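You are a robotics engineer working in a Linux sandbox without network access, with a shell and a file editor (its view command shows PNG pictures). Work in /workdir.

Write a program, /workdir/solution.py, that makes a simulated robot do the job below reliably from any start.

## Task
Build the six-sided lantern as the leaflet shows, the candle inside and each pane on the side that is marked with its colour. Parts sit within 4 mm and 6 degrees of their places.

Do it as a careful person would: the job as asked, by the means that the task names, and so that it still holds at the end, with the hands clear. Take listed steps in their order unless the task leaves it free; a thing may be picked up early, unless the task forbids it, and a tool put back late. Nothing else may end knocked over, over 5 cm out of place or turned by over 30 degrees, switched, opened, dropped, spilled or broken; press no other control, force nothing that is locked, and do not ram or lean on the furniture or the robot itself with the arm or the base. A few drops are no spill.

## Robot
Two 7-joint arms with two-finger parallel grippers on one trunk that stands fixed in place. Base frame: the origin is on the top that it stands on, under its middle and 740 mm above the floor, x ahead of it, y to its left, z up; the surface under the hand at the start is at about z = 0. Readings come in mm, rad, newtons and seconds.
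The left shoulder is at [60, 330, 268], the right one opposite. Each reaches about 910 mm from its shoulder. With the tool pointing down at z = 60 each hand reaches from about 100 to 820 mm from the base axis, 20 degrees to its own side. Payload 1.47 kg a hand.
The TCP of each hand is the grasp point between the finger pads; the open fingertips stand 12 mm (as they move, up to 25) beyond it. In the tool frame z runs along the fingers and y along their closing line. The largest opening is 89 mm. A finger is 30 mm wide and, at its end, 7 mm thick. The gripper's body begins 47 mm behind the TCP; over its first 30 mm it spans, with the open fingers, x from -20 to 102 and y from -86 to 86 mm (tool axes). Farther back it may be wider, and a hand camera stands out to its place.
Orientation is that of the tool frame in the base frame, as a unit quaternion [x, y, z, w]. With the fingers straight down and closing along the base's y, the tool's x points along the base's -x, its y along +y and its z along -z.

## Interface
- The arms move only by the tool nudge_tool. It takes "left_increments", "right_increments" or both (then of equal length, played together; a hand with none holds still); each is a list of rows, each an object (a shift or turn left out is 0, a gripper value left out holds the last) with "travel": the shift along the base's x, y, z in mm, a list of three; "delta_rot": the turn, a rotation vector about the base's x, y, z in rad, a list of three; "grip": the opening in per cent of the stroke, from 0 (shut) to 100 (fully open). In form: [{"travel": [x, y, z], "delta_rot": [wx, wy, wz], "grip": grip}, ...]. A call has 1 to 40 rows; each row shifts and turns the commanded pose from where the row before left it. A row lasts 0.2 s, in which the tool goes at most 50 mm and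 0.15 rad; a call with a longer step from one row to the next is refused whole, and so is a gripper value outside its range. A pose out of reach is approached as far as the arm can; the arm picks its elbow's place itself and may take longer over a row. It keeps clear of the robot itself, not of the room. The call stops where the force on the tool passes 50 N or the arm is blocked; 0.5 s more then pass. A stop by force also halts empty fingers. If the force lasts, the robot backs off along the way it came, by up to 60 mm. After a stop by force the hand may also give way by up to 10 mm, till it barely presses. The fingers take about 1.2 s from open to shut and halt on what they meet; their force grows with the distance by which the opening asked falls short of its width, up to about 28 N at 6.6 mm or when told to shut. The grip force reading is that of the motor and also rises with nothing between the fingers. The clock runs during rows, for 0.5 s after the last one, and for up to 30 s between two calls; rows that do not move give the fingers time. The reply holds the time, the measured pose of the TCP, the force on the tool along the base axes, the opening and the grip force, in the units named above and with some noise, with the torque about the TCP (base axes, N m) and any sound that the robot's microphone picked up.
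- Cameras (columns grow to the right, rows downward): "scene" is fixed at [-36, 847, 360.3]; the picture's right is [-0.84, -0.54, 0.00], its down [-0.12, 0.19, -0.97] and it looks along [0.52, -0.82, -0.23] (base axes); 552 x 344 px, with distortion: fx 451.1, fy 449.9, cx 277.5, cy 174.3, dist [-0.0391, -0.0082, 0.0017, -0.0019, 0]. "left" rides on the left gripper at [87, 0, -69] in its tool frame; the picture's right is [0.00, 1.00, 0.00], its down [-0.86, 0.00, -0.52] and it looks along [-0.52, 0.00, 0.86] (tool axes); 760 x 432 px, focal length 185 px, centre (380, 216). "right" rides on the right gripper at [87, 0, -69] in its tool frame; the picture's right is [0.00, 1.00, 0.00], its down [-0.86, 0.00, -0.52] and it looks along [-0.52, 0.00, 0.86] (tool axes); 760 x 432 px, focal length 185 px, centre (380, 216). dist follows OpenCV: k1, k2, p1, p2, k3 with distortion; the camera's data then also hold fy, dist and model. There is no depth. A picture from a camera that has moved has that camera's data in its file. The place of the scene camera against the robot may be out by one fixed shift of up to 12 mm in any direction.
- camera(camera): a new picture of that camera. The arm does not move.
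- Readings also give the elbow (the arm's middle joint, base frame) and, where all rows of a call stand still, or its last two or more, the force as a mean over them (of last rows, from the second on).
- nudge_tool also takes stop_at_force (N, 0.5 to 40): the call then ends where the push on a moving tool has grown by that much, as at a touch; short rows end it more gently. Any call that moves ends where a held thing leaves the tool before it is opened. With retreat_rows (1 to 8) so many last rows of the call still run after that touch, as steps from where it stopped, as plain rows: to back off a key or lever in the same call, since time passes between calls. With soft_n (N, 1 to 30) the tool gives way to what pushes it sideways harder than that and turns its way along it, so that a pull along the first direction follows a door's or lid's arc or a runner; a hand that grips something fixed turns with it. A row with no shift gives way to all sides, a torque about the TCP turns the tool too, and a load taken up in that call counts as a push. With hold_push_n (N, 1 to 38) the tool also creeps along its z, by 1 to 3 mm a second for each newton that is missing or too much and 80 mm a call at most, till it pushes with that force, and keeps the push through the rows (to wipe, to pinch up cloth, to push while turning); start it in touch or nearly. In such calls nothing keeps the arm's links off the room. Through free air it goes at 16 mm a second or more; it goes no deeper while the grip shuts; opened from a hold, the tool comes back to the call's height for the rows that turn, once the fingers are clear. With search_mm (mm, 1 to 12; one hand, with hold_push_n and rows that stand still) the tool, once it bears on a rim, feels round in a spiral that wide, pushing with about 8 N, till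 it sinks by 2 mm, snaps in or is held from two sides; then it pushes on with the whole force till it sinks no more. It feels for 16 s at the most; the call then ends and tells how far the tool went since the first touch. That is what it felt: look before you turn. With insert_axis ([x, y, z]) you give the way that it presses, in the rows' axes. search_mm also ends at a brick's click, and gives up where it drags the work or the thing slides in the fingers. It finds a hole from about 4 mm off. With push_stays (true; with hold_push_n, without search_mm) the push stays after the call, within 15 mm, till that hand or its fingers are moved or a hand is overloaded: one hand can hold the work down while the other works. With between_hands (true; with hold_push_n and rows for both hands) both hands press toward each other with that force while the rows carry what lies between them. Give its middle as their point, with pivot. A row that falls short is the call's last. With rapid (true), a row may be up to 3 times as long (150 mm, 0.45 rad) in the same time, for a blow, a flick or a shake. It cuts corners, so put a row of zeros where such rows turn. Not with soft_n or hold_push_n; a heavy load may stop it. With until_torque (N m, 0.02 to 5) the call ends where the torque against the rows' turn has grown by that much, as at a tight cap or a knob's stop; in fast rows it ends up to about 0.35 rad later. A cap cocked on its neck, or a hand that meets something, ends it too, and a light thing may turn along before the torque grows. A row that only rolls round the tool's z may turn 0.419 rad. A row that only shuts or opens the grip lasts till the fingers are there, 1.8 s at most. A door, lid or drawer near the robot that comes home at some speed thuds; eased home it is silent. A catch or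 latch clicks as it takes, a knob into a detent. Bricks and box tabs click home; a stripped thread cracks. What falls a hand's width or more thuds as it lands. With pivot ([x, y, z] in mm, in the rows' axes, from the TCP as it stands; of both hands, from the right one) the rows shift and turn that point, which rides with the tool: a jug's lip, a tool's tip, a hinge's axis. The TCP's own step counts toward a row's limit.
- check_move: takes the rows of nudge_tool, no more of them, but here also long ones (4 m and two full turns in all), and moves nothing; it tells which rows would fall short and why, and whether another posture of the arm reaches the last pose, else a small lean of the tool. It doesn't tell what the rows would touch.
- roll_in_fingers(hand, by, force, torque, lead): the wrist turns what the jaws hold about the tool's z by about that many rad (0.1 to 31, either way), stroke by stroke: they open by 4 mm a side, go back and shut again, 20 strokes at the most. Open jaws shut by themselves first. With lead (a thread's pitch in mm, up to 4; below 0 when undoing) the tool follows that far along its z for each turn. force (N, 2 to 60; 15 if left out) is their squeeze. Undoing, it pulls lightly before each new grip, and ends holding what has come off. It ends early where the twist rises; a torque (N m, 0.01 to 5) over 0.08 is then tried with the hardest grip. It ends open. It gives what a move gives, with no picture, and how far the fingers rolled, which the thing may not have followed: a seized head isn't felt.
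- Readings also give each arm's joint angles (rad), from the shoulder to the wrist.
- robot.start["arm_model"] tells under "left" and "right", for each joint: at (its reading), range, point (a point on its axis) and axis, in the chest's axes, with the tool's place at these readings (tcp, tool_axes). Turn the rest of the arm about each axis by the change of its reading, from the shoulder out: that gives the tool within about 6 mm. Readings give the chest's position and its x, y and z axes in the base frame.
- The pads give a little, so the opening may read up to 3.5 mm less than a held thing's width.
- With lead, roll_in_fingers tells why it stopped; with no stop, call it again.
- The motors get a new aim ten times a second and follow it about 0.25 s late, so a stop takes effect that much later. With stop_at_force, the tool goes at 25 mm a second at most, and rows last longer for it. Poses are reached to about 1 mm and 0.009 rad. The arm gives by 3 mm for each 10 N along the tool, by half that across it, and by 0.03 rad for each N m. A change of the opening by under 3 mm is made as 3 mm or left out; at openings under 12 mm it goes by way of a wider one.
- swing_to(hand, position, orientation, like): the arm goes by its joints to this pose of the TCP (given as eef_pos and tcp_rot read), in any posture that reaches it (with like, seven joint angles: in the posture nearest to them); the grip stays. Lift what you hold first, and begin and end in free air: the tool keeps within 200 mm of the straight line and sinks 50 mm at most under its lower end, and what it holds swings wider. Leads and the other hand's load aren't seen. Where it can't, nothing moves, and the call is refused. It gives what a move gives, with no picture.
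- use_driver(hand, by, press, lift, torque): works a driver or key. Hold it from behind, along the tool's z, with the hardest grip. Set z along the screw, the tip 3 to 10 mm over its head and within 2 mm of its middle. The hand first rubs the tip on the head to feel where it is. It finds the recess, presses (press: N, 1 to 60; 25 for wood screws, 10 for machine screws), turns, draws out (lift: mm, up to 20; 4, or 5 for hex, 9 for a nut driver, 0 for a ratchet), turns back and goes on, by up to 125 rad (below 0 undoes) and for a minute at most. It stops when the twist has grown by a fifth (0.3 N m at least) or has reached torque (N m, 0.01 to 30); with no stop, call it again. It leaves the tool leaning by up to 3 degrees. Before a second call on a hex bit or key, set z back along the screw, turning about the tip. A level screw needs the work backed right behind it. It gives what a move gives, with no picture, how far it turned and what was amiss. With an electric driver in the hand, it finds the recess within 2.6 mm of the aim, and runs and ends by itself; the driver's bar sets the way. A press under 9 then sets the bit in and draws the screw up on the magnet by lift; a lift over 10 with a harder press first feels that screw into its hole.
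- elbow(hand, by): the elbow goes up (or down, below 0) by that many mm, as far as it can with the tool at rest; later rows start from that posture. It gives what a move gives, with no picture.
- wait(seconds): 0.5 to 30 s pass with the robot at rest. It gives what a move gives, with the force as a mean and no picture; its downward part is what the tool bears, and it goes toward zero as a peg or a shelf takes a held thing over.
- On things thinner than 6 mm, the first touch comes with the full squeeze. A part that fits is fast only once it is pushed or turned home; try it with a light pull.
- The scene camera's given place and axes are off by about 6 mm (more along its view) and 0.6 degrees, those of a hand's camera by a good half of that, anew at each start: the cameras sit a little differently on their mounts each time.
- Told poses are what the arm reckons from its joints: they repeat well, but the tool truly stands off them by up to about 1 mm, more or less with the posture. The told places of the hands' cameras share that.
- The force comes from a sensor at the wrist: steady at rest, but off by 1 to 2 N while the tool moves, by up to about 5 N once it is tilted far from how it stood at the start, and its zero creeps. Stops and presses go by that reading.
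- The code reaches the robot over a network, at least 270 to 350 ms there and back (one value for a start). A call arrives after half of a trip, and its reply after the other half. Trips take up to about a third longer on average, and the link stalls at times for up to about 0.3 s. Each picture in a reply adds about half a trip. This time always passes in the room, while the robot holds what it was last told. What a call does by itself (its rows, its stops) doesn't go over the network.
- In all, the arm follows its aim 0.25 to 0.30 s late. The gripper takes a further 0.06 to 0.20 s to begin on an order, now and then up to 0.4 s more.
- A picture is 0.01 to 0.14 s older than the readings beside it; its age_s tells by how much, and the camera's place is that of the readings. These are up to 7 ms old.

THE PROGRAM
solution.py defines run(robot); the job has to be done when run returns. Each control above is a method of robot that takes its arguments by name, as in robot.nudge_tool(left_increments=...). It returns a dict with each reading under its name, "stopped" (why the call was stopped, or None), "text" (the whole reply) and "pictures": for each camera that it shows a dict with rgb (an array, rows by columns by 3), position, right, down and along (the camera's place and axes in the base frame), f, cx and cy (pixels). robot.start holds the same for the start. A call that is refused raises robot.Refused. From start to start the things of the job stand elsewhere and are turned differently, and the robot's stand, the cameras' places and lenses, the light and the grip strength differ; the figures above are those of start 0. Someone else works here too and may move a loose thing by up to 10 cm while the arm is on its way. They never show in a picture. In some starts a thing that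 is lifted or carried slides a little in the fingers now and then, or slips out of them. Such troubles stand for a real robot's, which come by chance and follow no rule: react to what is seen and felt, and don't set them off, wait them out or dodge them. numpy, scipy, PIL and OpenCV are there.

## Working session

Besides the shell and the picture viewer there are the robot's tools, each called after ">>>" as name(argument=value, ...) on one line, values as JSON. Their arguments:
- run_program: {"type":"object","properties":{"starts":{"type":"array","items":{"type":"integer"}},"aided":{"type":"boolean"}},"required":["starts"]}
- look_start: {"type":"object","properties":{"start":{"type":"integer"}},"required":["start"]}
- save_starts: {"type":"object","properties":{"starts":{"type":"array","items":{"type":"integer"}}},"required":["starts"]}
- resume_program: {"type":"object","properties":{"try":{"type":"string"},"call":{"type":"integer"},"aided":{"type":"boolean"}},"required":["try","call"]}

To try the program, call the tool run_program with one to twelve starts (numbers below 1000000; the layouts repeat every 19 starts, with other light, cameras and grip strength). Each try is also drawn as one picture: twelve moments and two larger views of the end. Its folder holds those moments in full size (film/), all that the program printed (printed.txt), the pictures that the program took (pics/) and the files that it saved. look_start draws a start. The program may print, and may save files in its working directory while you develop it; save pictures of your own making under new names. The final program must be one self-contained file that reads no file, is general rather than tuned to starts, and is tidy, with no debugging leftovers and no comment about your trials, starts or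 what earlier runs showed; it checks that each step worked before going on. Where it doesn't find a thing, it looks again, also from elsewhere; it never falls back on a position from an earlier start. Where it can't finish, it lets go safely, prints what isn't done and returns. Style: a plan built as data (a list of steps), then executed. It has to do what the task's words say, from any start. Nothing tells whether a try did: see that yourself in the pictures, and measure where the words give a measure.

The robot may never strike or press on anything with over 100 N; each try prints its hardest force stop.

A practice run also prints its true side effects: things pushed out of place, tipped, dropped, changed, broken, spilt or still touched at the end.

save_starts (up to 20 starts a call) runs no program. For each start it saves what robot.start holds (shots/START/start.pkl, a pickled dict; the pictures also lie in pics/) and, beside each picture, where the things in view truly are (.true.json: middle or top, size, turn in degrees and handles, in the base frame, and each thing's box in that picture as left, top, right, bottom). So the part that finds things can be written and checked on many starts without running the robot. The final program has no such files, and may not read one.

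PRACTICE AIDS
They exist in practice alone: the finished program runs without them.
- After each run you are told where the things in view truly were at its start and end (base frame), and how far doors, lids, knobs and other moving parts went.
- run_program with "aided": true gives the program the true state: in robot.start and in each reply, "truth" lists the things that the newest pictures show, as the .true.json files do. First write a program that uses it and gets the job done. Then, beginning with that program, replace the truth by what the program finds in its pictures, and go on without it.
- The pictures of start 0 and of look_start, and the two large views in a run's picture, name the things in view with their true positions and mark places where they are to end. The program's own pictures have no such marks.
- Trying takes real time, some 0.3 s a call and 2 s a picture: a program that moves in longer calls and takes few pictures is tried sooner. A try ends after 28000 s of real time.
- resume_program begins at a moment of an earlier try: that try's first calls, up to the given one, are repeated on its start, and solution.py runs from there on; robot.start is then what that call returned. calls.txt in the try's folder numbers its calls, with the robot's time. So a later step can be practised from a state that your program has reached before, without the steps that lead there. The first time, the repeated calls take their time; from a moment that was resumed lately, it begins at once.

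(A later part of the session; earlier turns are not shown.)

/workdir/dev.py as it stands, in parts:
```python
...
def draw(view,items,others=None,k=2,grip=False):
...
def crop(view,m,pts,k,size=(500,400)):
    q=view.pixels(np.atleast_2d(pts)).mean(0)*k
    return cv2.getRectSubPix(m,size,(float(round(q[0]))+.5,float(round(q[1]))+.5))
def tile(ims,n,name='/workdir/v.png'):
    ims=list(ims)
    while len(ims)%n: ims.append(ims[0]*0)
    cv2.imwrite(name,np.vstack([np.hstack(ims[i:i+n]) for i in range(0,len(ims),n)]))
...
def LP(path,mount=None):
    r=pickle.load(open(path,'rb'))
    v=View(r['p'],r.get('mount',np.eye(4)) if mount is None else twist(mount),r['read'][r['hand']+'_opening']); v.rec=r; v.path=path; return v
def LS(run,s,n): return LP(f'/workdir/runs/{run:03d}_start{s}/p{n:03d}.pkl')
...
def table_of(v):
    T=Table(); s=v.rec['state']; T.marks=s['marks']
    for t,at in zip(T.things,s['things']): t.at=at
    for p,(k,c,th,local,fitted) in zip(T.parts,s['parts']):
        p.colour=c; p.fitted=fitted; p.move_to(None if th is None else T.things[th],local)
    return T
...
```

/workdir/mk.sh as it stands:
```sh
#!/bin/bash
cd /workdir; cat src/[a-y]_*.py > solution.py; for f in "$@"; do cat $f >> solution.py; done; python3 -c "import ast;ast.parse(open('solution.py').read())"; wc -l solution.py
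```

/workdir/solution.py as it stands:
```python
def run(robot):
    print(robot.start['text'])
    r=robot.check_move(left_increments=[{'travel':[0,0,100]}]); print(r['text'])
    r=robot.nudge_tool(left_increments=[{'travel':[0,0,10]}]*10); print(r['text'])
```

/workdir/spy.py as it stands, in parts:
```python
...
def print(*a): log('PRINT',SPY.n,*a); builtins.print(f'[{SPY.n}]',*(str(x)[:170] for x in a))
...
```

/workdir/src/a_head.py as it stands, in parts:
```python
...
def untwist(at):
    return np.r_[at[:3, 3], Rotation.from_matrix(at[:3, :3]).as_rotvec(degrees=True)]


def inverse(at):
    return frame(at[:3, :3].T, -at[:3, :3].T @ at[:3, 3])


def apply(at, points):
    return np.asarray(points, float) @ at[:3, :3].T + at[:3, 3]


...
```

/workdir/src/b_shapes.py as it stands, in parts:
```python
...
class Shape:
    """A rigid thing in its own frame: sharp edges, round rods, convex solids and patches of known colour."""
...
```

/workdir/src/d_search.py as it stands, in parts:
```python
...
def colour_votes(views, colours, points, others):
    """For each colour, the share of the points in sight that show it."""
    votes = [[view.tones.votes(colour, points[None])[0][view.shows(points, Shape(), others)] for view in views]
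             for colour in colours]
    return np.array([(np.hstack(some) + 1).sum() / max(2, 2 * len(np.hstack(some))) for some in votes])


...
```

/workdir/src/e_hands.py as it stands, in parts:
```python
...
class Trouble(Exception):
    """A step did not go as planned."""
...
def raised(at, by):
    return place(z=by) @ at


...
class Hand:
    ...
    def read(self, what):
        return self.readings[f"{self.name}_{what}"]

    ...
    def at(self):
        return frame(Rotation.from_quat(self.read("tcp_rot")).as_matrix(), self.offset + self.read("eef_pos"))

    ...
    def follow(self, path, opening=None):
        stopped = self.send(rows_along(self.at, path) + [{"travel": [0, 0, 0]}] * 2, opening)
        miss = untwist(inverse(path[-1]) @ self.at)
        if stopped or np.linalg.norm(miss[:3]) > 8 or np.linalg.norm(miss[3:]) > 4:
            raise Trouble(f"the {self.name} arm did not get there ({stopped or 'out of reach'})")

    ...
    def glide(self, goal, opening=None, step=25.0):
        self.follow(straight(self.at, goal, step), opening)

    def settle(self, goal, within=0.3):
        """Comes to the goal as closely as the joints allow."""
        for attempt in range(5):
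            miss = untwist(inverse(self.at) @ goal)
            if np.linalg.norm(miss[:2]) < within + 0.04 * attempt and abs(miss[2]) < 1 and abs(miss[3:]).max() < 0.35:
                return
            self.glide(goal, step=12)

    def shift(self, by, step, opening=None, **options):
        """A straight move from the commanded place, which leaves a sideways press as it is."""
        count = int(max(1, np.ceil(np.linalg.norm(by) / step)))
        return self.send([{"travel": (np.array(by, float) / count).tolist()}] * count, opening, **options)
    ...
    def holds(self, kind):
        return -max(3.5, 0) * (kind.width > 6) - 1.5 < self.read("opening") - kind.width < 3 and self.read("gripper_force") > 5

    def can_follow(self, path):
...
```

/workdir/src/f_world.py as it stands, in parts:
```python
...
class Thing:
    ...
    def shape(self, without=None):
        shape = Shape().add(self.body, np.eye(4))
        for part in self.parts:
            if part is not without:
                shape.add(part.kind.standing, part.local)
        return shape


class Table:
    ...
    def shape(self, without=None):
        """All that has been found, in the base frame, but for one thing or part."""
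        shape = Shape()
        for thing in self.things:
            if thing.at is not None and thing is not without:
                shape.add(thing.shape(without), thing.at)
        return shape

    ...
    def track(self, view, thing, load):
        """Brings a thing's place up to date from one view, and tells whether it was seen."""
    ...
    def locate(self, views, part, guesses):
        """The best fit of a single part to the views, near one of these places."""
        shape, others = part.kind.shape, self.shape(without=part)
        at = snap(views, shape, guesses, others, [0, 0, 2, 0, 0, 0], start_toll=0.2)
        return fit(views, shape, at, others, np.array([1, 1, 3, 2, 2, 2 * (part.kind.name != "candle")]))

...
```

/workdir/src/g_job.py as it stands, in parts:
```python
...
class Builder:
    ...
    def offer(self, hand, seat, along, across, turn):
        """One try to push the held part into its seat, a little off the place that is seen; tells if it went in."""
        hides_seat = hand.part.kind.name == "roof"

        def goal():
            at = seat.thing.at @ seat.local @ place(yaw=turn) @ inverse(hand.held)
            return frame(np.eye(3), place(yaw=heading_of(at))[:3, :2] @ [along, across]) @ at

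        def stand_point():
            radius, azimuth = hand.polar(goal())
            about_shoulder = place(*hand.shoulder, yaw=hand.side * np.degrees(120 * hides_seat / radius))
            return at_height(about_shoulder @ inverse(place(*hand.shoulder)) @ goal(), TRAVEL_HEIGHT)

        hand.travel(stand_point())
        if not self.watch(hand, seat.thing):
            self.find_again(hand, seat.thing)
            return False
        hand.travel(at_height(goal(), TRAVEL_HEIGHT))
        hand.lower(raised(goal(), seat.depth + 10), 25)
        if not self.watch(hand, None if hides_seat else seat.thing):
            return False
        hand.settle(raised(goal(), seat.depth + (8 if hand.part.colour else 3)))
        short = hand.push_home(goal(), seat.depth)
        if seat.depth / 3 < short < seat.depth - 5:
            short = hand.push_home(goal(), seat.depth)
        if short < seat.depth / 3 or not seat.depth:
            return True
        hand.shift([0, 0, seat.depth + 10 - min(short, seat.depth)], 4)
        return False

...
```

```bash
cd /workdir; python3 - <<'E'
p='src/g_job.py'; s=open(p).read()
s=s.replace('''        hand.settle(raised(goal(), seat.depth + (8 if hand.part.colour else 3)))
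''','''        hand.settle(raised(goal(), seat.depth + 10))
''')
open(p,'w').write(s)
p='src/e_hands.py'; s=open(p).read()
s=s.replace('''np.linalg.norm(miss[:3]) > 8 or''','''np.linalg.norm(miss[:3]) > 15 or''')
s=s.replace('''            self.glide(goal, step=12)

''','''            self.glide(goal, step=12)
        if np.linalg.norm(self.at[:3, 3] - goal[:3, 3]) > 3:
            raise Trouble(f"the {self.name} arm is held back")

''')
s=s.replace('''        return -max(3.5, 0) * (kind.width > 6) - 1.5 < self.read("opening") - kind.width < 3 and self.read("gripper_force") > 5
''','''        return abs(self.read("opening") - kind.width) < min(4, kind.width / 2)
''')
open(p,'w').write(s)
E
./mk.sh spy.py
```

```text
1312 solution.py
```

>>> run_program(starts=[19,20], aided=true)

```text
start 19: the program ran to its end; ended at 882 s after 465 calls; force stops 0; side effects: none; picture: runs/020_start19/film.png
truly, at the start (base frame, mm): lantern plinth middle [448.0, 65.0, 11.0], turned -6.0 degrees; lantern post middle [193.0, 278.0, 70.0], turned -59.0 degrees; lantern post middle [222.0, 231.0, 70.0], turned -59.0 degrees; lantern post middle [250.0, 184.0, 70.0], turned -59.0 degrees; lantern post middle [245.0, 310.0, 70.0], turned -59.0 degrees; lantern post middle [273.0, 262.0, 70.0], turned -59.0 degrees; lantern post middle [302.0, 215.0, 70.0], turned -59.0 degrees; orange pane middle [415.0, -73.0, 62.0], turned -103.0 degrees; green pane middle [469.0, -86.0, 62.0], turned -103.0 degrees; blue pane middle [396.0, -155.0, 62.0], turned -103.0 degrees; orange pane middle [503.0, -180.0, 62.0], turned -103.0 degrees; green pane middle [518.0, -98.0, 62.0], turned -103.0 degrees; blue pane middle [449.0, -168.0, 62.0], turned -103.0 degrees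; flameless votive middle [222.0, 70.0, 34.0], turned -107.0 degrees; lantern roof middle [539.0, 352.0, 51.0], turned 161.0 degrees; post holder middle [247.0, 247.0, 11.0], turned -59.0 degrees
truly, at the end (base frame, mm): lantern plinth middle [448.0, 65.0, 11.0], turned -6.0 degrees; lantern post middle [413.0, 16.0, 70.0], turned -126.0 degrees; lantern post middle [473.0, 10.0, 70.0], turned -65.0 degrees; lantern post middle [484.0, 113.0, 70.0], turned 54.0 degrees; lantern post middle [389.0, 70.0, 70.0], turned 175.0 degrees; lantern post middle [424.0, 119.0, 70.0], turned 114.0 degrees; lantern post middle [508.0, 59.0, 70.0], turned -5.0 degrees; green pane middle [443.0, 13.0, 76.0], turned 174.0 degrees; blue pane middle [491.0, 34.0, 76.0], turned -125.0 degrees; green pane middle [454.0, 116.0, 76.0], turned 174.0 degrees; blue pane middle [407.0, 95.0, 76.0], turned -125.0 degrees; lantern roof middle [449.0, 64.0, 173.0], turned 115.0 degrees; pane holder middle [456.0, -126.0, 12.0], turned -103.0 degrees; post holder middle [247.0, 247.0, 11.0], turned -59.0 degrees; leaflet middle [666.0, -8.0, 133.0], turned -90.0 degrees
[465] The lantern is built.
time 882.1 cpu 18

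start 20: the program ran to its end; ended at 926 s after 468 calls; force stops 0; side effects: none; picture: runs/020_start20/film.png
truly, at the start (base frame, mm): lantern plinth middle [226.0, 97.0, 11.0], turned 67.0 degrees; lantern post middle [212.0, 414.0, 70.0], turned -92.0 degrees; lantern post middle [210.0, 359.0, 70.0], turned -92.0 degrees; lantern post middle [208.0, 304.0, 70.0], turned -92.0 degrees; lantern post middle [272.0, 411.0, 70.0], turned -92.0 degrees; lantern post middle [270.0, 356.0, 70.0], turned -92.0 degrees; lantern post middle [268.0, 301.0, 70.0], turned -92.0 degrees; orange pane middle [314.0, -153.0, 62.0], turned -62.0 degrees; green pane middle [363.0, -127.0, 62.0], turned -62.0 degrees; blue pane middle [353.0, -227.0, 62.0], turned -62.0 degrees; orange pane middle [450.0, -176.0, 62.0], turned -62.0 degrees; green pane middle [408.0, -103.0, 62.0], turned -62.0 degrees; blue pane middle [402.0, -202.0, 62.0], turned -62.0 degrees; flameless votive middle [359.0, 79.0, 34.0], turned -90.0 degrees; lantern roof middle [427.0, 453.0, 51.0], turned 74.0 degrees; leaflet middle [597.0, -19.0, 133.0], turned -90.0 degrees
truly, at the end (base frame, mm): lantern plinth middle [226.0, 97.0, 11.0], turned 67.0 degrees; lantern post middle [286.0, 105.0, 70.0], turned 7.0 degrees; lantern post middle [203.0, 42.0, 70.0], turned -113.0 degrees; lantern post middle [167.0, 89.0, 70.0], turned -173.0 degrees; lantern post middle [263.0, 49.0, 70.0], turned -53.0 degrees; lantern post middle [190.0, 145.0, 70.0], turned 127.0 degrees; orange pane middle [233.0, 46.0, 76.0], turned -173.0 degrees; green pane middle [274.0, 77.0, 76.0], turned -113.0 degrees; green pane middle [178.0, 118.0, 76.0], turned -113.0 degrees; blue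 pane middle [185.0, 66.0, 76.0], turned 128.0 degrees; lantern roof middle [227.0, 96.0, 173.0], turned 7.0 degrees; pane holder middle [380.0, -165.0, 12.0], turned -62.0 degrees; post holder middle [240.0, 358.0, 11.0], turned -92.0 degrees; leaflet middle [597.0, -19.0, 133.0], turned -90.0 degrees
[122] post: the left arm did not get there (out of reach)
[468] The lantern is built.
time 925.3 cpu 17
```

```bash
cd /workdir; grep -n -B8 -A16 "PRINT 122" runs/020_start20/log.txt | cut -c1-150; sed -n 115,126p runs/020_start20/calls.txt; grep -h "locate" runs/020_start*/log.txt | cut -c1-120
```

```text
41-[104 203s]   in hand [ 0.3 -0.6  1.6 -0.5 -0.1  0.1] s0.93
42-[104 203s]   track plinth 225.9 98.0 0.0 y7.4 l0.0 s0.96 n408
43-[107 212s]   short 1.6 miss [ 0.8  0.4 -1.7 -0.1 -0.1 -0.3]
44-[111 219s]   track plinth 226.0 98.2 0.0 y7.2 l0.0 s0.89 n465
45-[111 219s]   locate post [-0.  -0.1  0.9 -0.1  0.1  0. ] s0.84 n135 sd [0.9 0.5 1.4 0.3 0.5 1.7]
46-[114 224s] POST left turn -60 lean 0 r 174 wrist -1 -58
47-[116 227s]   track post holder 239.9 357.2 0.0 y87.9 l0.0 s0.93 n541
48-[118 229s]   track post holder 240.2 357.1 0.0 y87.9 l0.0 s0.88 n533
49:PRINT 122 post: the left arm did not get there (out of reach)
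50-[126 243s] POST left turn -30 lean 10 r 210 wrist 66 -28
51-[128 246s]   track post holder 239.8 357.9 0.0 y88.0 l0.0 s0.88 n523
52-[130 248s]   track post holder 239.8 357.6 0.0 y88.0 l0.0 s0.85 n508
53-[144 276s]   in hand [-0.1 -0.4  1.3 -0.4  0.2  1.1] s0.94
54-[144 276s]   track plinth 226.8 97.7 0.0 y7.2 l0.0 s0.94 n518
55-[148 283s]   in hand [-0.3 -0.2  1.3 -0.3  0.2  1.1] s0.94
56-[148 283s]   track plinth 226.9 97.6 0.0 y7.4 l0.0 s0.86 n467
57-[154 296s]   short 1.2 miss [ 0.1  0.2 -1.2  0.1 -0.1  0.1]
58-[158 303s]   track plinth 226.5 97.5 0.0 y7.3 l0.0 s0.94 n633
59-[158 303s]   locate post [ 0.1 -0.   0.  -0.1  0.1 -0.6] s0.92 n189 sd [0.8 0.5 1.2 0.3 0.5 1.2]
60-[161 308s] POST left turn -30 lean 0 r 212 wrist 51 -100
61-[163 310s]   track post holder 239.9 357.4 0.0 y87.9 l0.0 s0.93 n485
62-[165 313s]   track post holder 239.8 357.6 0.0 y87.9 l0.0 s0.91 n468
63-[178 341s]   in hand [ 0.1 -0.4  1.3 -0.3  0.1  0.2] s0.91
64-[178 341s]   track plinth 226.3 97.6 0.0 y7.2 l0.0 s0.95 n623
65-[182 348s]   in hand [-0.2 -0.2  1.4 -0.3  0.2  0.4] s0.94
115 226.8 s nudge_tool
116 227.3 s camera
117 229.4 s nudge_tool
118 229.8 s camera
119 231.6 s nudge_tool
120 233.1 s nudge_tool
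121 234.8 s nudge_tool
122 235.8 s nudge_tool
123 237.0 s nudge_tool
124 240.3 s nudge_tool
125 243.0 s swing_to
126 243.4 s check_move
[61 126s]   locate candle [ 0.  -0.1  0.2 -0.2  0.2  0. ] s1.00 n53 sd [0.8 0.5 0.8 0.7 0.8 0. ]
[94 185s]   locate post [ 0.  -0.2  0.2 -0.1 -0.1  0. ] s0.93 n135 sd [0.8 0.5 1.3 0.3 0.5 1.8]
[128 246s]   locate post [ 0.2  0.3  0.9  0.  -0.2 -0.4] s0.96 n189 sd [0.8 0.5 1.2 0.3 0.5 1.2]
[154 294s]   locate post [-0.1  0.   0.2 -0.  -0.1  0.3] s0.98 n135 sd [0.8 0.5 1.2 0.3 0.5 1.8]
[179 344s]   locate post [ 0.1  0.2  0.3  0.1 -0.1  0.2] s0.92 n189 sd [0.8 0.5 1.2 0.3 0.5 1.2]
[208 399s]   locate post [-0.1 -0.   0.3 -0.1  0.1 -0.3] s0.96 n135 sd [0.8 0.5 1.3 0.4 0.5 1.7]
[242 458s]   locate post [-0.1 -0.2  0.9 -0.1  0.2 -0. ] s0.93 n108 sd [0.9 0.3 1.3 0.2 0.6 1.8]
[270 513s]   locate pane [-0.  -0.3  3.7 -0.4  0.1 -0.2] s0.88 n32 sd [1.  0.7 2.  0.5 1.7 1.3]
[304 578s]   locate pane [ 0.   0.6  4.   0.7 -0.1 -0.2] s0.77 n31 sd [1.  0.7 2.1 0.5 1.7 1.3]
[334 634s]   locate pane [ 0.  -0.5  2.5 -0.8  0.1  0.1] s0.71 n28 sd [1.  0.8 2.1 0.6 1.8 1.4]
[371 702s]   locate pane [ 0.  -0.3  3.2 -0.6 -0.   0.2] s0.77 n31 sd [1.  0.7 2.  0.5 1.7 1.3]
[400 760s]   locate pane [-0.   0.3  5.2  0.3  0.   0.4] s0.73 n30 sd [1.  0.7 2.1 0.6 1.7 1.3]
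[426 812s]   locate pane [-0.   0.5  5.6  0.6  0.2 -0.3] s0.63 n30 sd [1.  0.8 2.2 0.6 1.7 1.4]
[461 872s]   locate roof [ 0.2  0.   0.7 -0.2  0.2 -0.1] s0.99 n148 sd [0.2 0.2 0.5 0.5 0.5 0.3]
[53 111s]   locate candle [ 0.3  0.   0.5 -0.3  0.8 -0. ] s0.96 n52 sd [0.7 0.6 0.8 0.7 0.8 0. ]
[83 166s]   locate post [ 0.1  0.1  0.5  0.  -0.   0.9] s0.96 n189 sd [0.8 0.5 1.2 0.3 0.5 1.2]
[111 219s]   locate post [-0.  -0.1  0.9 -0.1  0.1  0. ] s0.84 n135 sd [0.9 0.5 1.4 0.3 0.5 1.7]
[158 303s]   locate post [ 0.1 -0.   0.  -0.1  0.1 -0.6] s0.92 n189 sd [0.8 0.5 1.2 0.3 0.5 1.2]
[192 367s]   locate post [ 0.2 -0.1  0.5  0.  -0.1 -0.6] s0.92 n189 sd [0.8 0.5 1.3 0.3 0.5 1.2]
[218 416s]   locate post [-0.2  0.   1.1 -0.1  0.4  0.1] s0.91 n135 sd [0.8 0.5 1.3 0.3 0.5 1.8]
[244 471s]   locate post [-0.1 -0.   0.7  0.1  0.   0.2] s0.85 n162 sd [0.3 0.9 1.3 0.6 0.2 1.2]
[279 543s]   locate pane [-0.   0.2  4.5  0.4  0.1  0.2] s0.77 n30 sd [1.  0.7 2.1 0.5 1.7 1.3]
[310 604s]   locate pane [-0.  -0.6  4.2 -0.7  0.2 -0.2] s0.84 n31 sd [1.  0.7 2.1 0.5 1.7 1.2]
[343 672s]   locate pane [-0.   0.4  3.3  0.7  0.1  0.2] s0.77 n31 sd [1.  0.7 2.1 0.5 1.7 1.3]
[373 736s]   locate pane [-0.   0.6  3.3  0.7  0.1  0.1] s0.70 n30 sd [1.  0.7 2.2 0.5 1.8 1.3]
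[403 796s]   locate pane [ 0.  -0.7  6.3 -0.8  0.4  0.8] s0.77 n30 sd [1.  0.7 2.2 0.5 1.7 1.3]
[433 858s]   locate pane [ 0.   0.6  6.1  0.8  0.  -0. ] s0.80 n30 sd [1.  0.7 2.1 0.5 1.7 1.3]
[464 914s]   locate roof [ 0.  -0.3  0.9  0.5 -0.   0.2] s0.99 n152 sd [0.2 0.2 0.5 0.5 0.5 0.3]
```

```bash
cd /workdir; cat > t15.py <<'E'
exec(open('dev.py').read())
ims=[]
for n in (279,343,403,433):
    v=LS(20,20,n); T=table_of(v); T.track(v,T.plinth,Shape()); part=T.plinth.parts[-1]
    part=[p for p in T.plinth.parts if not p.fitted][0]
    f=T.locate([v],part,[raised(part.at,z) for z in range(0,30,4)])
    for at in (None,part.at,f.at):
        m=draw(v,[] if at is None else [(PANE,at)],T.shape(without=part),k=4)
        ims.append(crop(v,m,apply(part.at,[0,0,85]),4,(420,600)))
tile(ims,6)
E
python3 t15.py; cat > solution.py <<'E'
def run(robot):
    print(robot.start['text'])
    for i in range(2):
        r=robot.check_move(left_increments=[{'travel':[0,0,-10]}]); print(r['text'])
E
```

```text
(no output)
```

View /workdir/v.png

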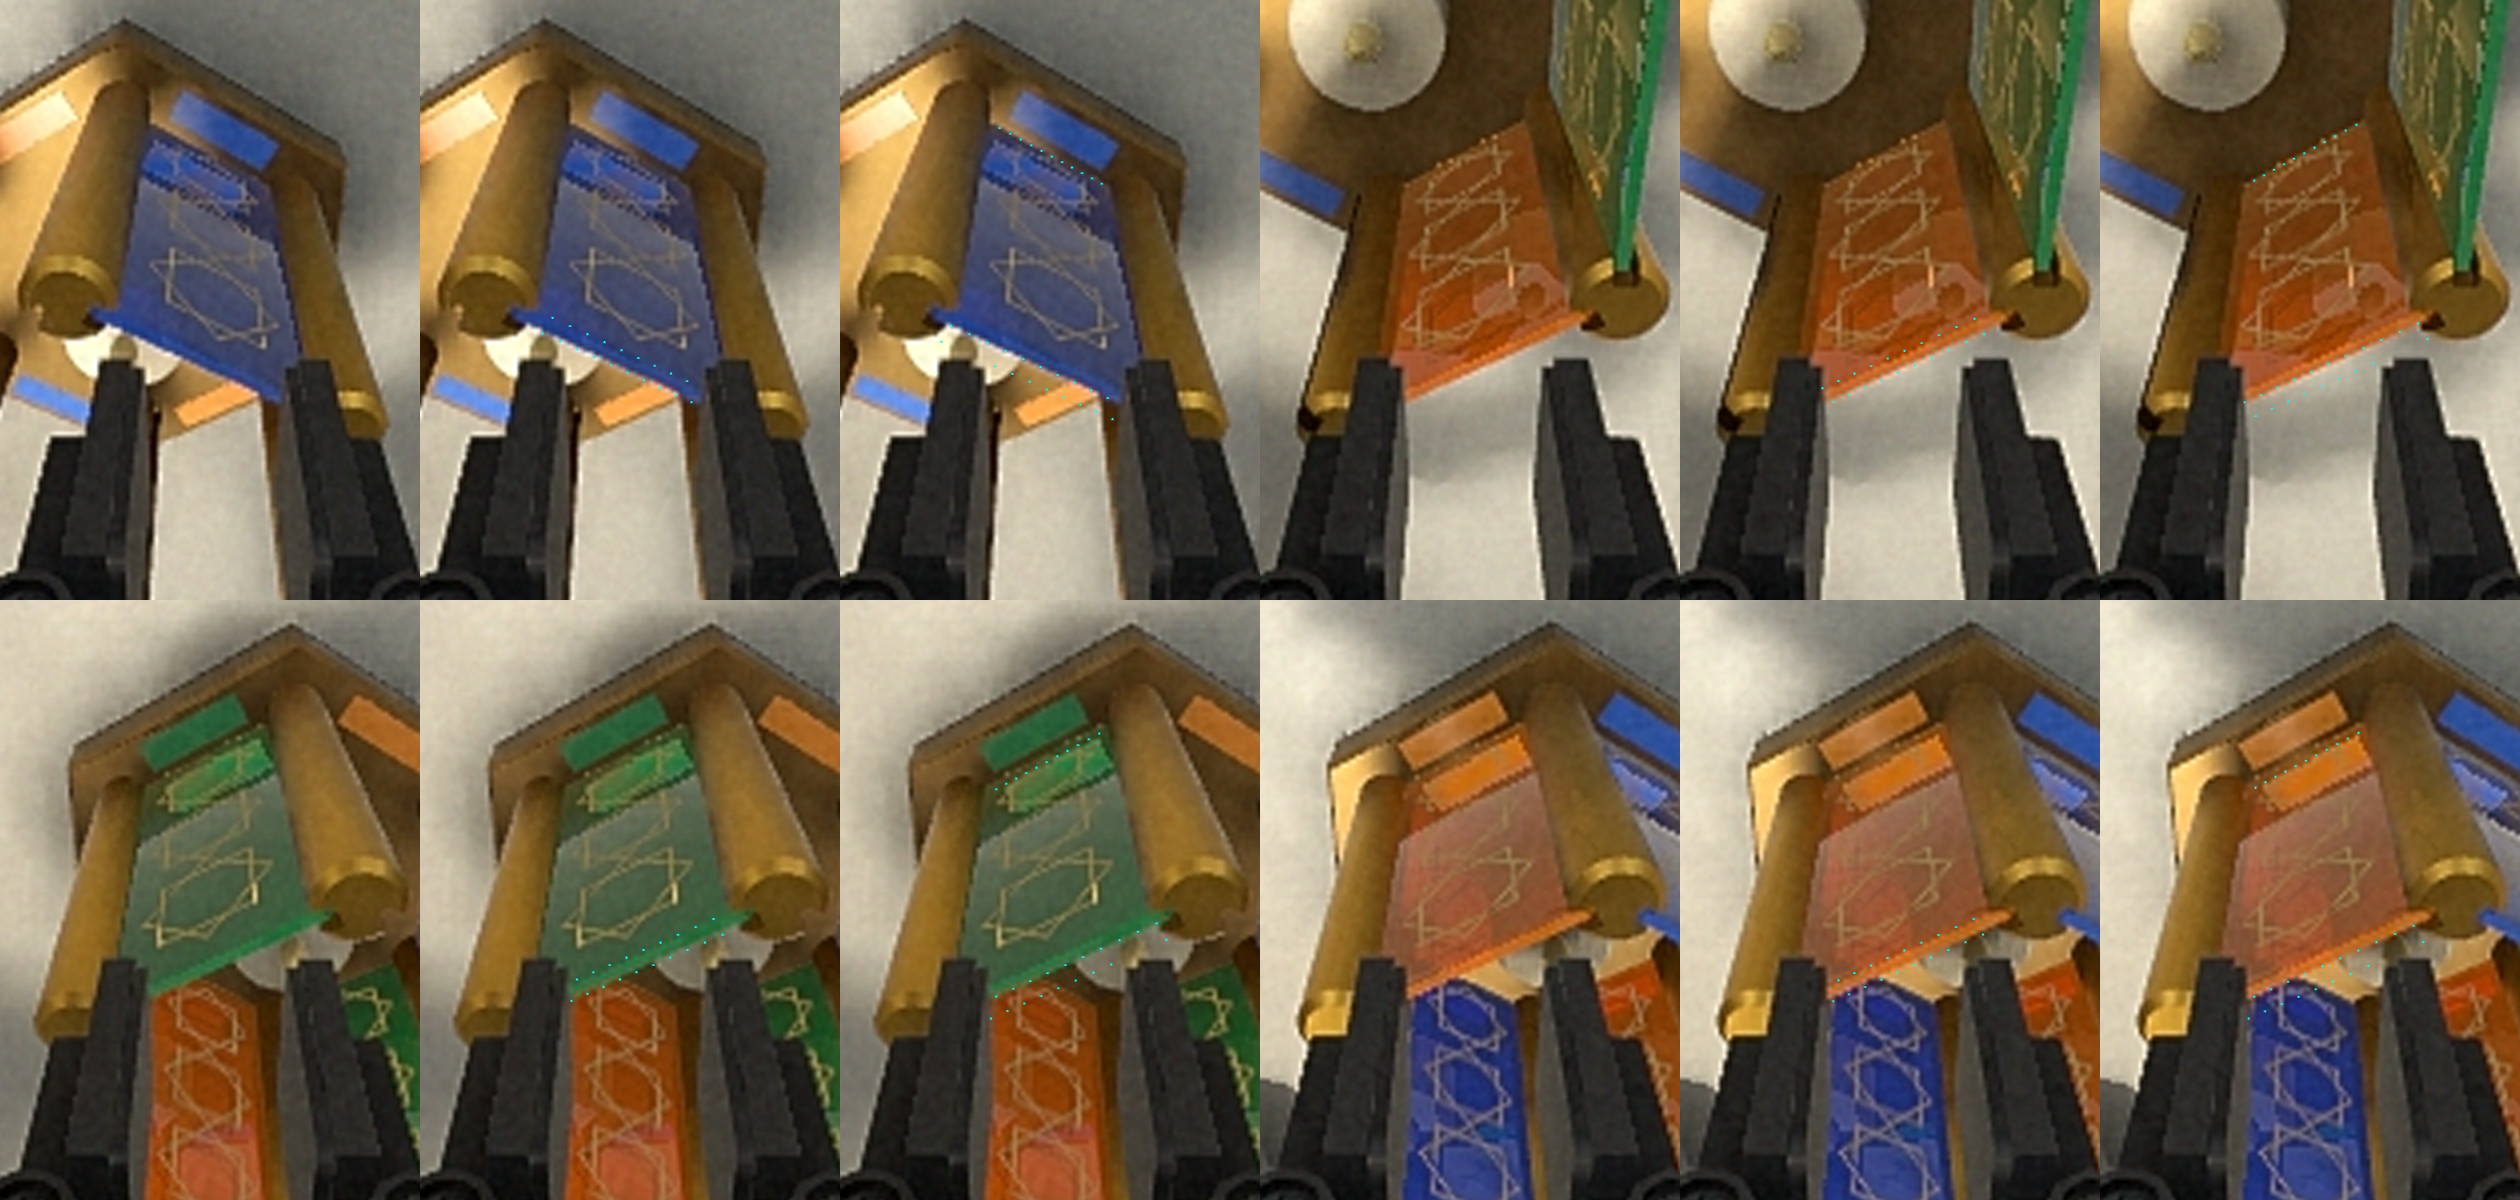

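>>> resume_program(try="020_start20", call=121)

```text
start 20: the program ran to its end; ended at 236 s after 2 calls; force stops 0; side effects: none; picture: runs/021_start20/film.png
truly, at the start (base frame, mm): lantern plinth middle [226.0, 97.0, 11.0], turned 67.0 degrees; lantern post middle [212.0, 414.0, 70.0], turned -92.0 degrees; lantern post middle [210.0, 359.0, 70.0], turned -92.0 degrees; lantern post middle [208.0, 304.0, 70.0], turned -92.0 degrees; lantern post middle [272.0, 411.0, 70.0], turned -92.0 degrees; lantern post middle [270.0, 356.0, 70.0], turned -92.0 degrees; lantern post middle [268.0, 301.0, 70.0], turned -92.0 degrees; orange pane middle [314.0, -153.0, 62.0], turned -62.0 degrees; green pane middle [363.0, -127.0, 62.0], turned -62.0 degrees; blue pane middle [353.0, -227.0, 62.0], turned -62.0 degrees; orange pane middle [450.0, -176.0, 62.0], turned -62.0 degrees; green pane middle [408.0, -103.0, 62.0], turned -62.0 degrees; blue pane middle [402.0, -202.0, 62.0], turned -62.0 degrees; flameless votive middle [359.0, 79.0, 34.0], turned -90.0 degrees; lantern roof middle [427.0, 453.0, 51.0], turned 74.0 degrees; leaflet middle [597.0, -19.0, 133.0], turned -90.0 degrees
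truly, at the end (base frame, mm): lantern plinth middle [226.0, 97.0, 11.0], turned 67.0 degrees; lantern post middle [212.0, 414.0, 70.0], turned -92.0 degrees; lantern post middle [203.0, 42.0, 70.0], turned -112.0 degrees; lantern post middle [167.0, 90.0, 70.0], turned -173.0 degrees; lantern post middle [272.0, 411.0, 70.0], turned -92.0 degrees; lantern post middle [270.0, 356.0, 70.0], turned -92.0 degrees; lantern post middle [268.0, 301.0, 70.0], turned -92.0 degrees; orange pane middle [314.0, -153.0, 62.0], turned -62.0 degrees; green pane middle [363.0, -127.0, 62.0], turned -62.0 degrees; blue pane middle [353.0, -227.0, 62.0], turned -62.0 degrees; orange pane middle [450.0, -176.0, 62.0], turned -62.0 degrees; green pane middle [408.0, -103.0, 62.0], turned -62.0 degrees; blue pane middle [402.0, -202.0, 62.0], turned -62.0 degrees; flameless votive middle [227.0, 97.0, 42.0], turned -128.0 degrees; lantern roof middle [427.0, 453.0, 51.0], turned 74.0 degrees; post holder middle [240.0, 358.0, 11.0], turned -92.0 degrees
time_s: 234.8
left_eef_pos: [211.6, 412.6, 143.0]
left_tcp_rot: [0.97, 0.241, 0.001, -0.001]
left_ft_force: [-0.2, -0.1, 0.2]
left_moment: [0.02, -0.02, -0.01]
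left_opening: 36.0
left_gripper_force: 0.0
left_joint angles: [-1.281, -1.503, 0.747, 3.023, 0.745, 1.588, -0.714]
left_elbow: [10.8, 42.2, 326.2]
left hand out of reach, approached as far as the arm can: row 4 (row 4: the arm would meet the robot's body; short by 3.0 mm and 0.0 rad)
right_eef_pos: [430.1, -329.9, 330.2]
right_tcp_rot: [1.0, -0.001, 0.001, 0.0]
right_ft_force: [-0.3, 0.0, 0.0]
right_moment: [0.01, -0.05, 0.02]
right_opening: 88.8
right_gripper_force: 0.0
right_joint angles: [0.002, -0.37, 0.0, 2.117, 0.0, 1.395, 0.002]
right_elbow: [3.0, -330.0, 560.1]
left joints allow a turn about the tool's z of: [0.0, 0.0]
chest position: [-0.1, -0.1, 268.1]
chest axes: [[1.0, 0.0, 0.0], [0.0, 1.0, 0.0], [0.0, 0.0, 1.0]]
left hand would fall short: row 1 (row 1: the arm would meet the robot's body; short by 10.0 mm and 0.0 rad; another posture of the arm reaches the last pose)
left hand would fall short: row 1 (row 1: the arm would meet the robot's body; short by 10.0 mm and 0.0 rad; another posture of the arm reaches the last pose)
```

```bash
cd /workdir; cat > t18.py <<'E'
exec(open('dev.py').read())
for d in sorted(glob.glob('runs/%03d_start*'%int(sys.argv[1]))):
  for f in sorted(glob.glob(d+'/p*.pkl')):
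    v=LP(f)
    if not v.rec['tag'].startswith('confirm'): continue
    T=table_of(v); T.track(v,T.plinth,Shape()); part=[p for p in T.plinth.parts if not p.fitted][0]
    out=part.kind.name
    for dz in (0,6,12):
        at=raised(part.at,-dz)
        r=T.locate([v],part,[raised(at,z) for z in range(2,30,4)])
        out+=' | %s s%.2f'%(untwist(inverse(at)@r.at).round(1),r.share)
    if part.colour: out+=' %s'%colour_votes([v],[part.colour],apply(part.at,PANE_FACE),T.shape(without=part))
    print(out)
E
python3 t18.py 20
```

```text
candle | [ 0.  -0.1  0.2 -0.2  0.2  0. ] s1.00 | [ 0.  -0.1  6.2 -0.2  0.2  0. ] s1.00 | [ 0.  -0.1 12.2 -0.2  0.2  0. ] s1.00
post | [ 0.  -0.2  0.1 -0.1 -0.2  0. ] s0.93 | [ 0.  -0.2  6.2 -0.1 -0.1  0. ] s0.93 | [ 0.  -0.2 12.1 -0.1 -0.2  0. ] s0.93
post | [ 0.2  0.3  0.8  0.  -0.2 -0.5] s0.96 | [ 0.2  0.3  6.9  0.  -0.2 -0.4] s0.96 | [ 0.2  0.3 12.8  0.  -0.2 -0.5] s0.96
post | [-0.1  0.   0.2 -0.  -0.1  0.3] s0.98 | [-0.1  0.   6.2 -0.  -0.1  0.3] s0.98 | [-0.1  0.  12.2 -0.  -0.1  0.3] s0.98
post | [ 0.1  0.2  0.3  0.1 -0.1  0.2] s0.92 | [ 0.1  0.2  6.3  0.1 -0.1  0.2] s0.92 | [ 0.1  0.2 12.3  0.1 -0.1  0.2] s0.92
post | [-0.1 -0.   0.3 -0.1  0.1 -0.3] s0.96 | [-0.1 -0.   6.3 -0.1  0.1 -0.3] s0.96 | [-0.1 -0.  12.3 -0.1  0.1 -0.3] s0.96
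post | [-0.1 -0.2  0.9 -0.1  0.2 -0. ] s0.93 | [-0.1 -0.2  6.9 -0.1  0.2 -0. ] s0.93 | [-0.1 -0.2 12.9 -0.1  0.2 -0. ] s0.93
pane | [-0.  -0.2  3.2 -0.6  0.3 -0.4] s0.84 | [-0.  -0.3  9.7 -0.4  0.1 -0.2] s0.88 | [-0.  -0.2 15.2 -0.6  0.3 -0.4] s0.84 [0.98]
pane | [ 0.   0.  -0.3 -0.1  0.1  0.1] s0.80 | [ 0.   0.6 10.   0.7 -0.1 -0.2] s0.77 | [ 0.   0.  11.7 -0.1  0.1  0.1] s0.80 [1.]
pane | [ 0.  -0.  -0.6  0.2  0.  -0. ] s0.79 | [ 0.  -0.5  8.5 -0.8  0.1  0.1] s0.71 | [ 0.  -0.  11.4  0.2  0.  -0. ] s0.79 [0.97]
pane | [ 0.  -0.4  3.4 -0.5  0.1  0.1] s0.74 | [ 0.  -0.3  9.2 -0.6 -0.   0.2] s0.77 | [ 0.  -0.4 15.4 -0.5  0.1  0.1] s0.74 [0.98]
pane | [-0.   0.3  4.8  0.4  0.3  0.7] s0.73 | [-0.   0.3 11.2  0.3  0.   0.4] s0.73 | [-0.   0.3 16.8  0.4  0.3  0.7] s0.73 [1.]
pane | [-0.   0.5  5.6  0.6  0.2 -0.3] s0.63 | [-0.   0.5 11.6  0.6  0.2 -0.3] s0.63 | [-0.   0.5 17.6  0.6  0.2 -0.3] s0.63 [0.93]
roof | [ 0.2  0.   0.7 -0.2  0.2 -0.1] s0.99 | [ 0.2  0.   6.7 -0.2  0.2 -0.1] s0.99 | [ 0.2  0.  12.7 -0.2  0.2 -0.1] s0.99
candle | [ 0.3  0.   0.6 -0.3  0.8 -0. ] s0.96 | [ 0.3  0.   6.5 -0.3  0.8 -0. ] s0.96 | [ 0.3  0.  12.5 -0.3  0.8 -0. ] s0.96
post | [ 0.1  0.1  0.5  0.  -0.   0.9] s0.96 | [ 0.1  0.1  6.5  0.  -0.   0.9] s0.96 | [ 0.1  0.1 12.5  0.  -0.   0.9] s0.96
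post | [-0.1 -0.1  0.8 -0.1  0.1  0. ] s0.84 | [-0.  -0.1  6.9 -0.1  0.1  0. ] s0.84 | [-0.1 -0.1 12.8 -0.1  0.1  0. ] s0.84
post | [ 0.1 -0.   0.  -0.1  0.1 -0.6] s0.92 | [ 0.1 -0.   6.  -0.1  0.1 -0.6] s0.92 | [ 0.1 -0.  12.  -0.1  0.1 -0.6] s0.92
post | [ 0.2 -0.1  0.5  0.  -0.1 -0.6] s0.92 | [ 0.2 -0.1  6.5  0.  -0.1 -0.6] s0.92 | [ 0.2 -0.1 12.5  0.  -0.1 -0.6] s0.92
post | [-0.2  0.   1.1 -0.1  0.4  0.1] s0.91 | [-0.2  0.   7.1 -0.1  0.4  0.1] s0.91 | [-0.2  0.  13.1 -0.1  0.4  0.1] s0.91
post | [-0.1 -0.   0.7  0.1  0.   0.2] s0.85 | [-0.1 -0.   6.7  0.1  0.   0.2] s0.85 | [-0.1 -0.  12.7  0.1  0.   0.2] s0.85
pane | [0.  0.3 4.6 0.4 0.1 0.2] s0.80 | [-0.   0.2 10.5  0.4  0.1  0.2] s0.77 | [ 0.   0.3 16.6  0.4  0.1  0.2] s0.80 [0.99]
pane | [-0.  -0.1 16.  -0.   0.5 -0.6] s0.66 | [-0.  -0.6 10.2 -0.7  0.2 -0.2] s0.84 | [-0.  -0.6 16.2 -0.7  0.2 -0.2] s0.84 [0.95]
pane | [-0.   0.4  3.3  0.7  0.1  0.2] s0.77 | [-0.   0.4  9.3  0.7  0.1  0.2] s0.77 | [-0.   0.4 15.3  0.7  0.1  0.2] s0.77 [0.97]
pane | [-0.   0.6  3.3  0.7  0.1  0.1] s0.70 | [-0.   0.6  9.3  0.7  0.1  0.1] s0.70 | [-0.   0.6 15.3  0.7  0.1  0.1] s0.70 [0.99]
pane | [ 0.  -0.7  6.3 -0.8  0.4  0.8] s0.77 | [ 0.  -0.7 12.3 -0.8  0.4  0.8] s0.77 | [ 0.  -0.7 18.3 -0.8  0.4  0.8] s0.77 [0.91]
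pane | [ 0.   0.6  6.1  0.8  0.  -0. ] s0.80 | [ 0.   0.6 12.1  0.8  0.  -0. ] s0.80 | [ 0.   0.6 18.1  0.8  0.  -0. ] s0.80 [0.66]
roof | [ 0.  -0.3  1.   0.5 -0.   0.2] s0.99 | [ 0.  -0.3  6.9  0.5 -0.   0.2] s0.99 | [ 0.  -0.3 13.   0.5 -0.   0.2] s0.99
```

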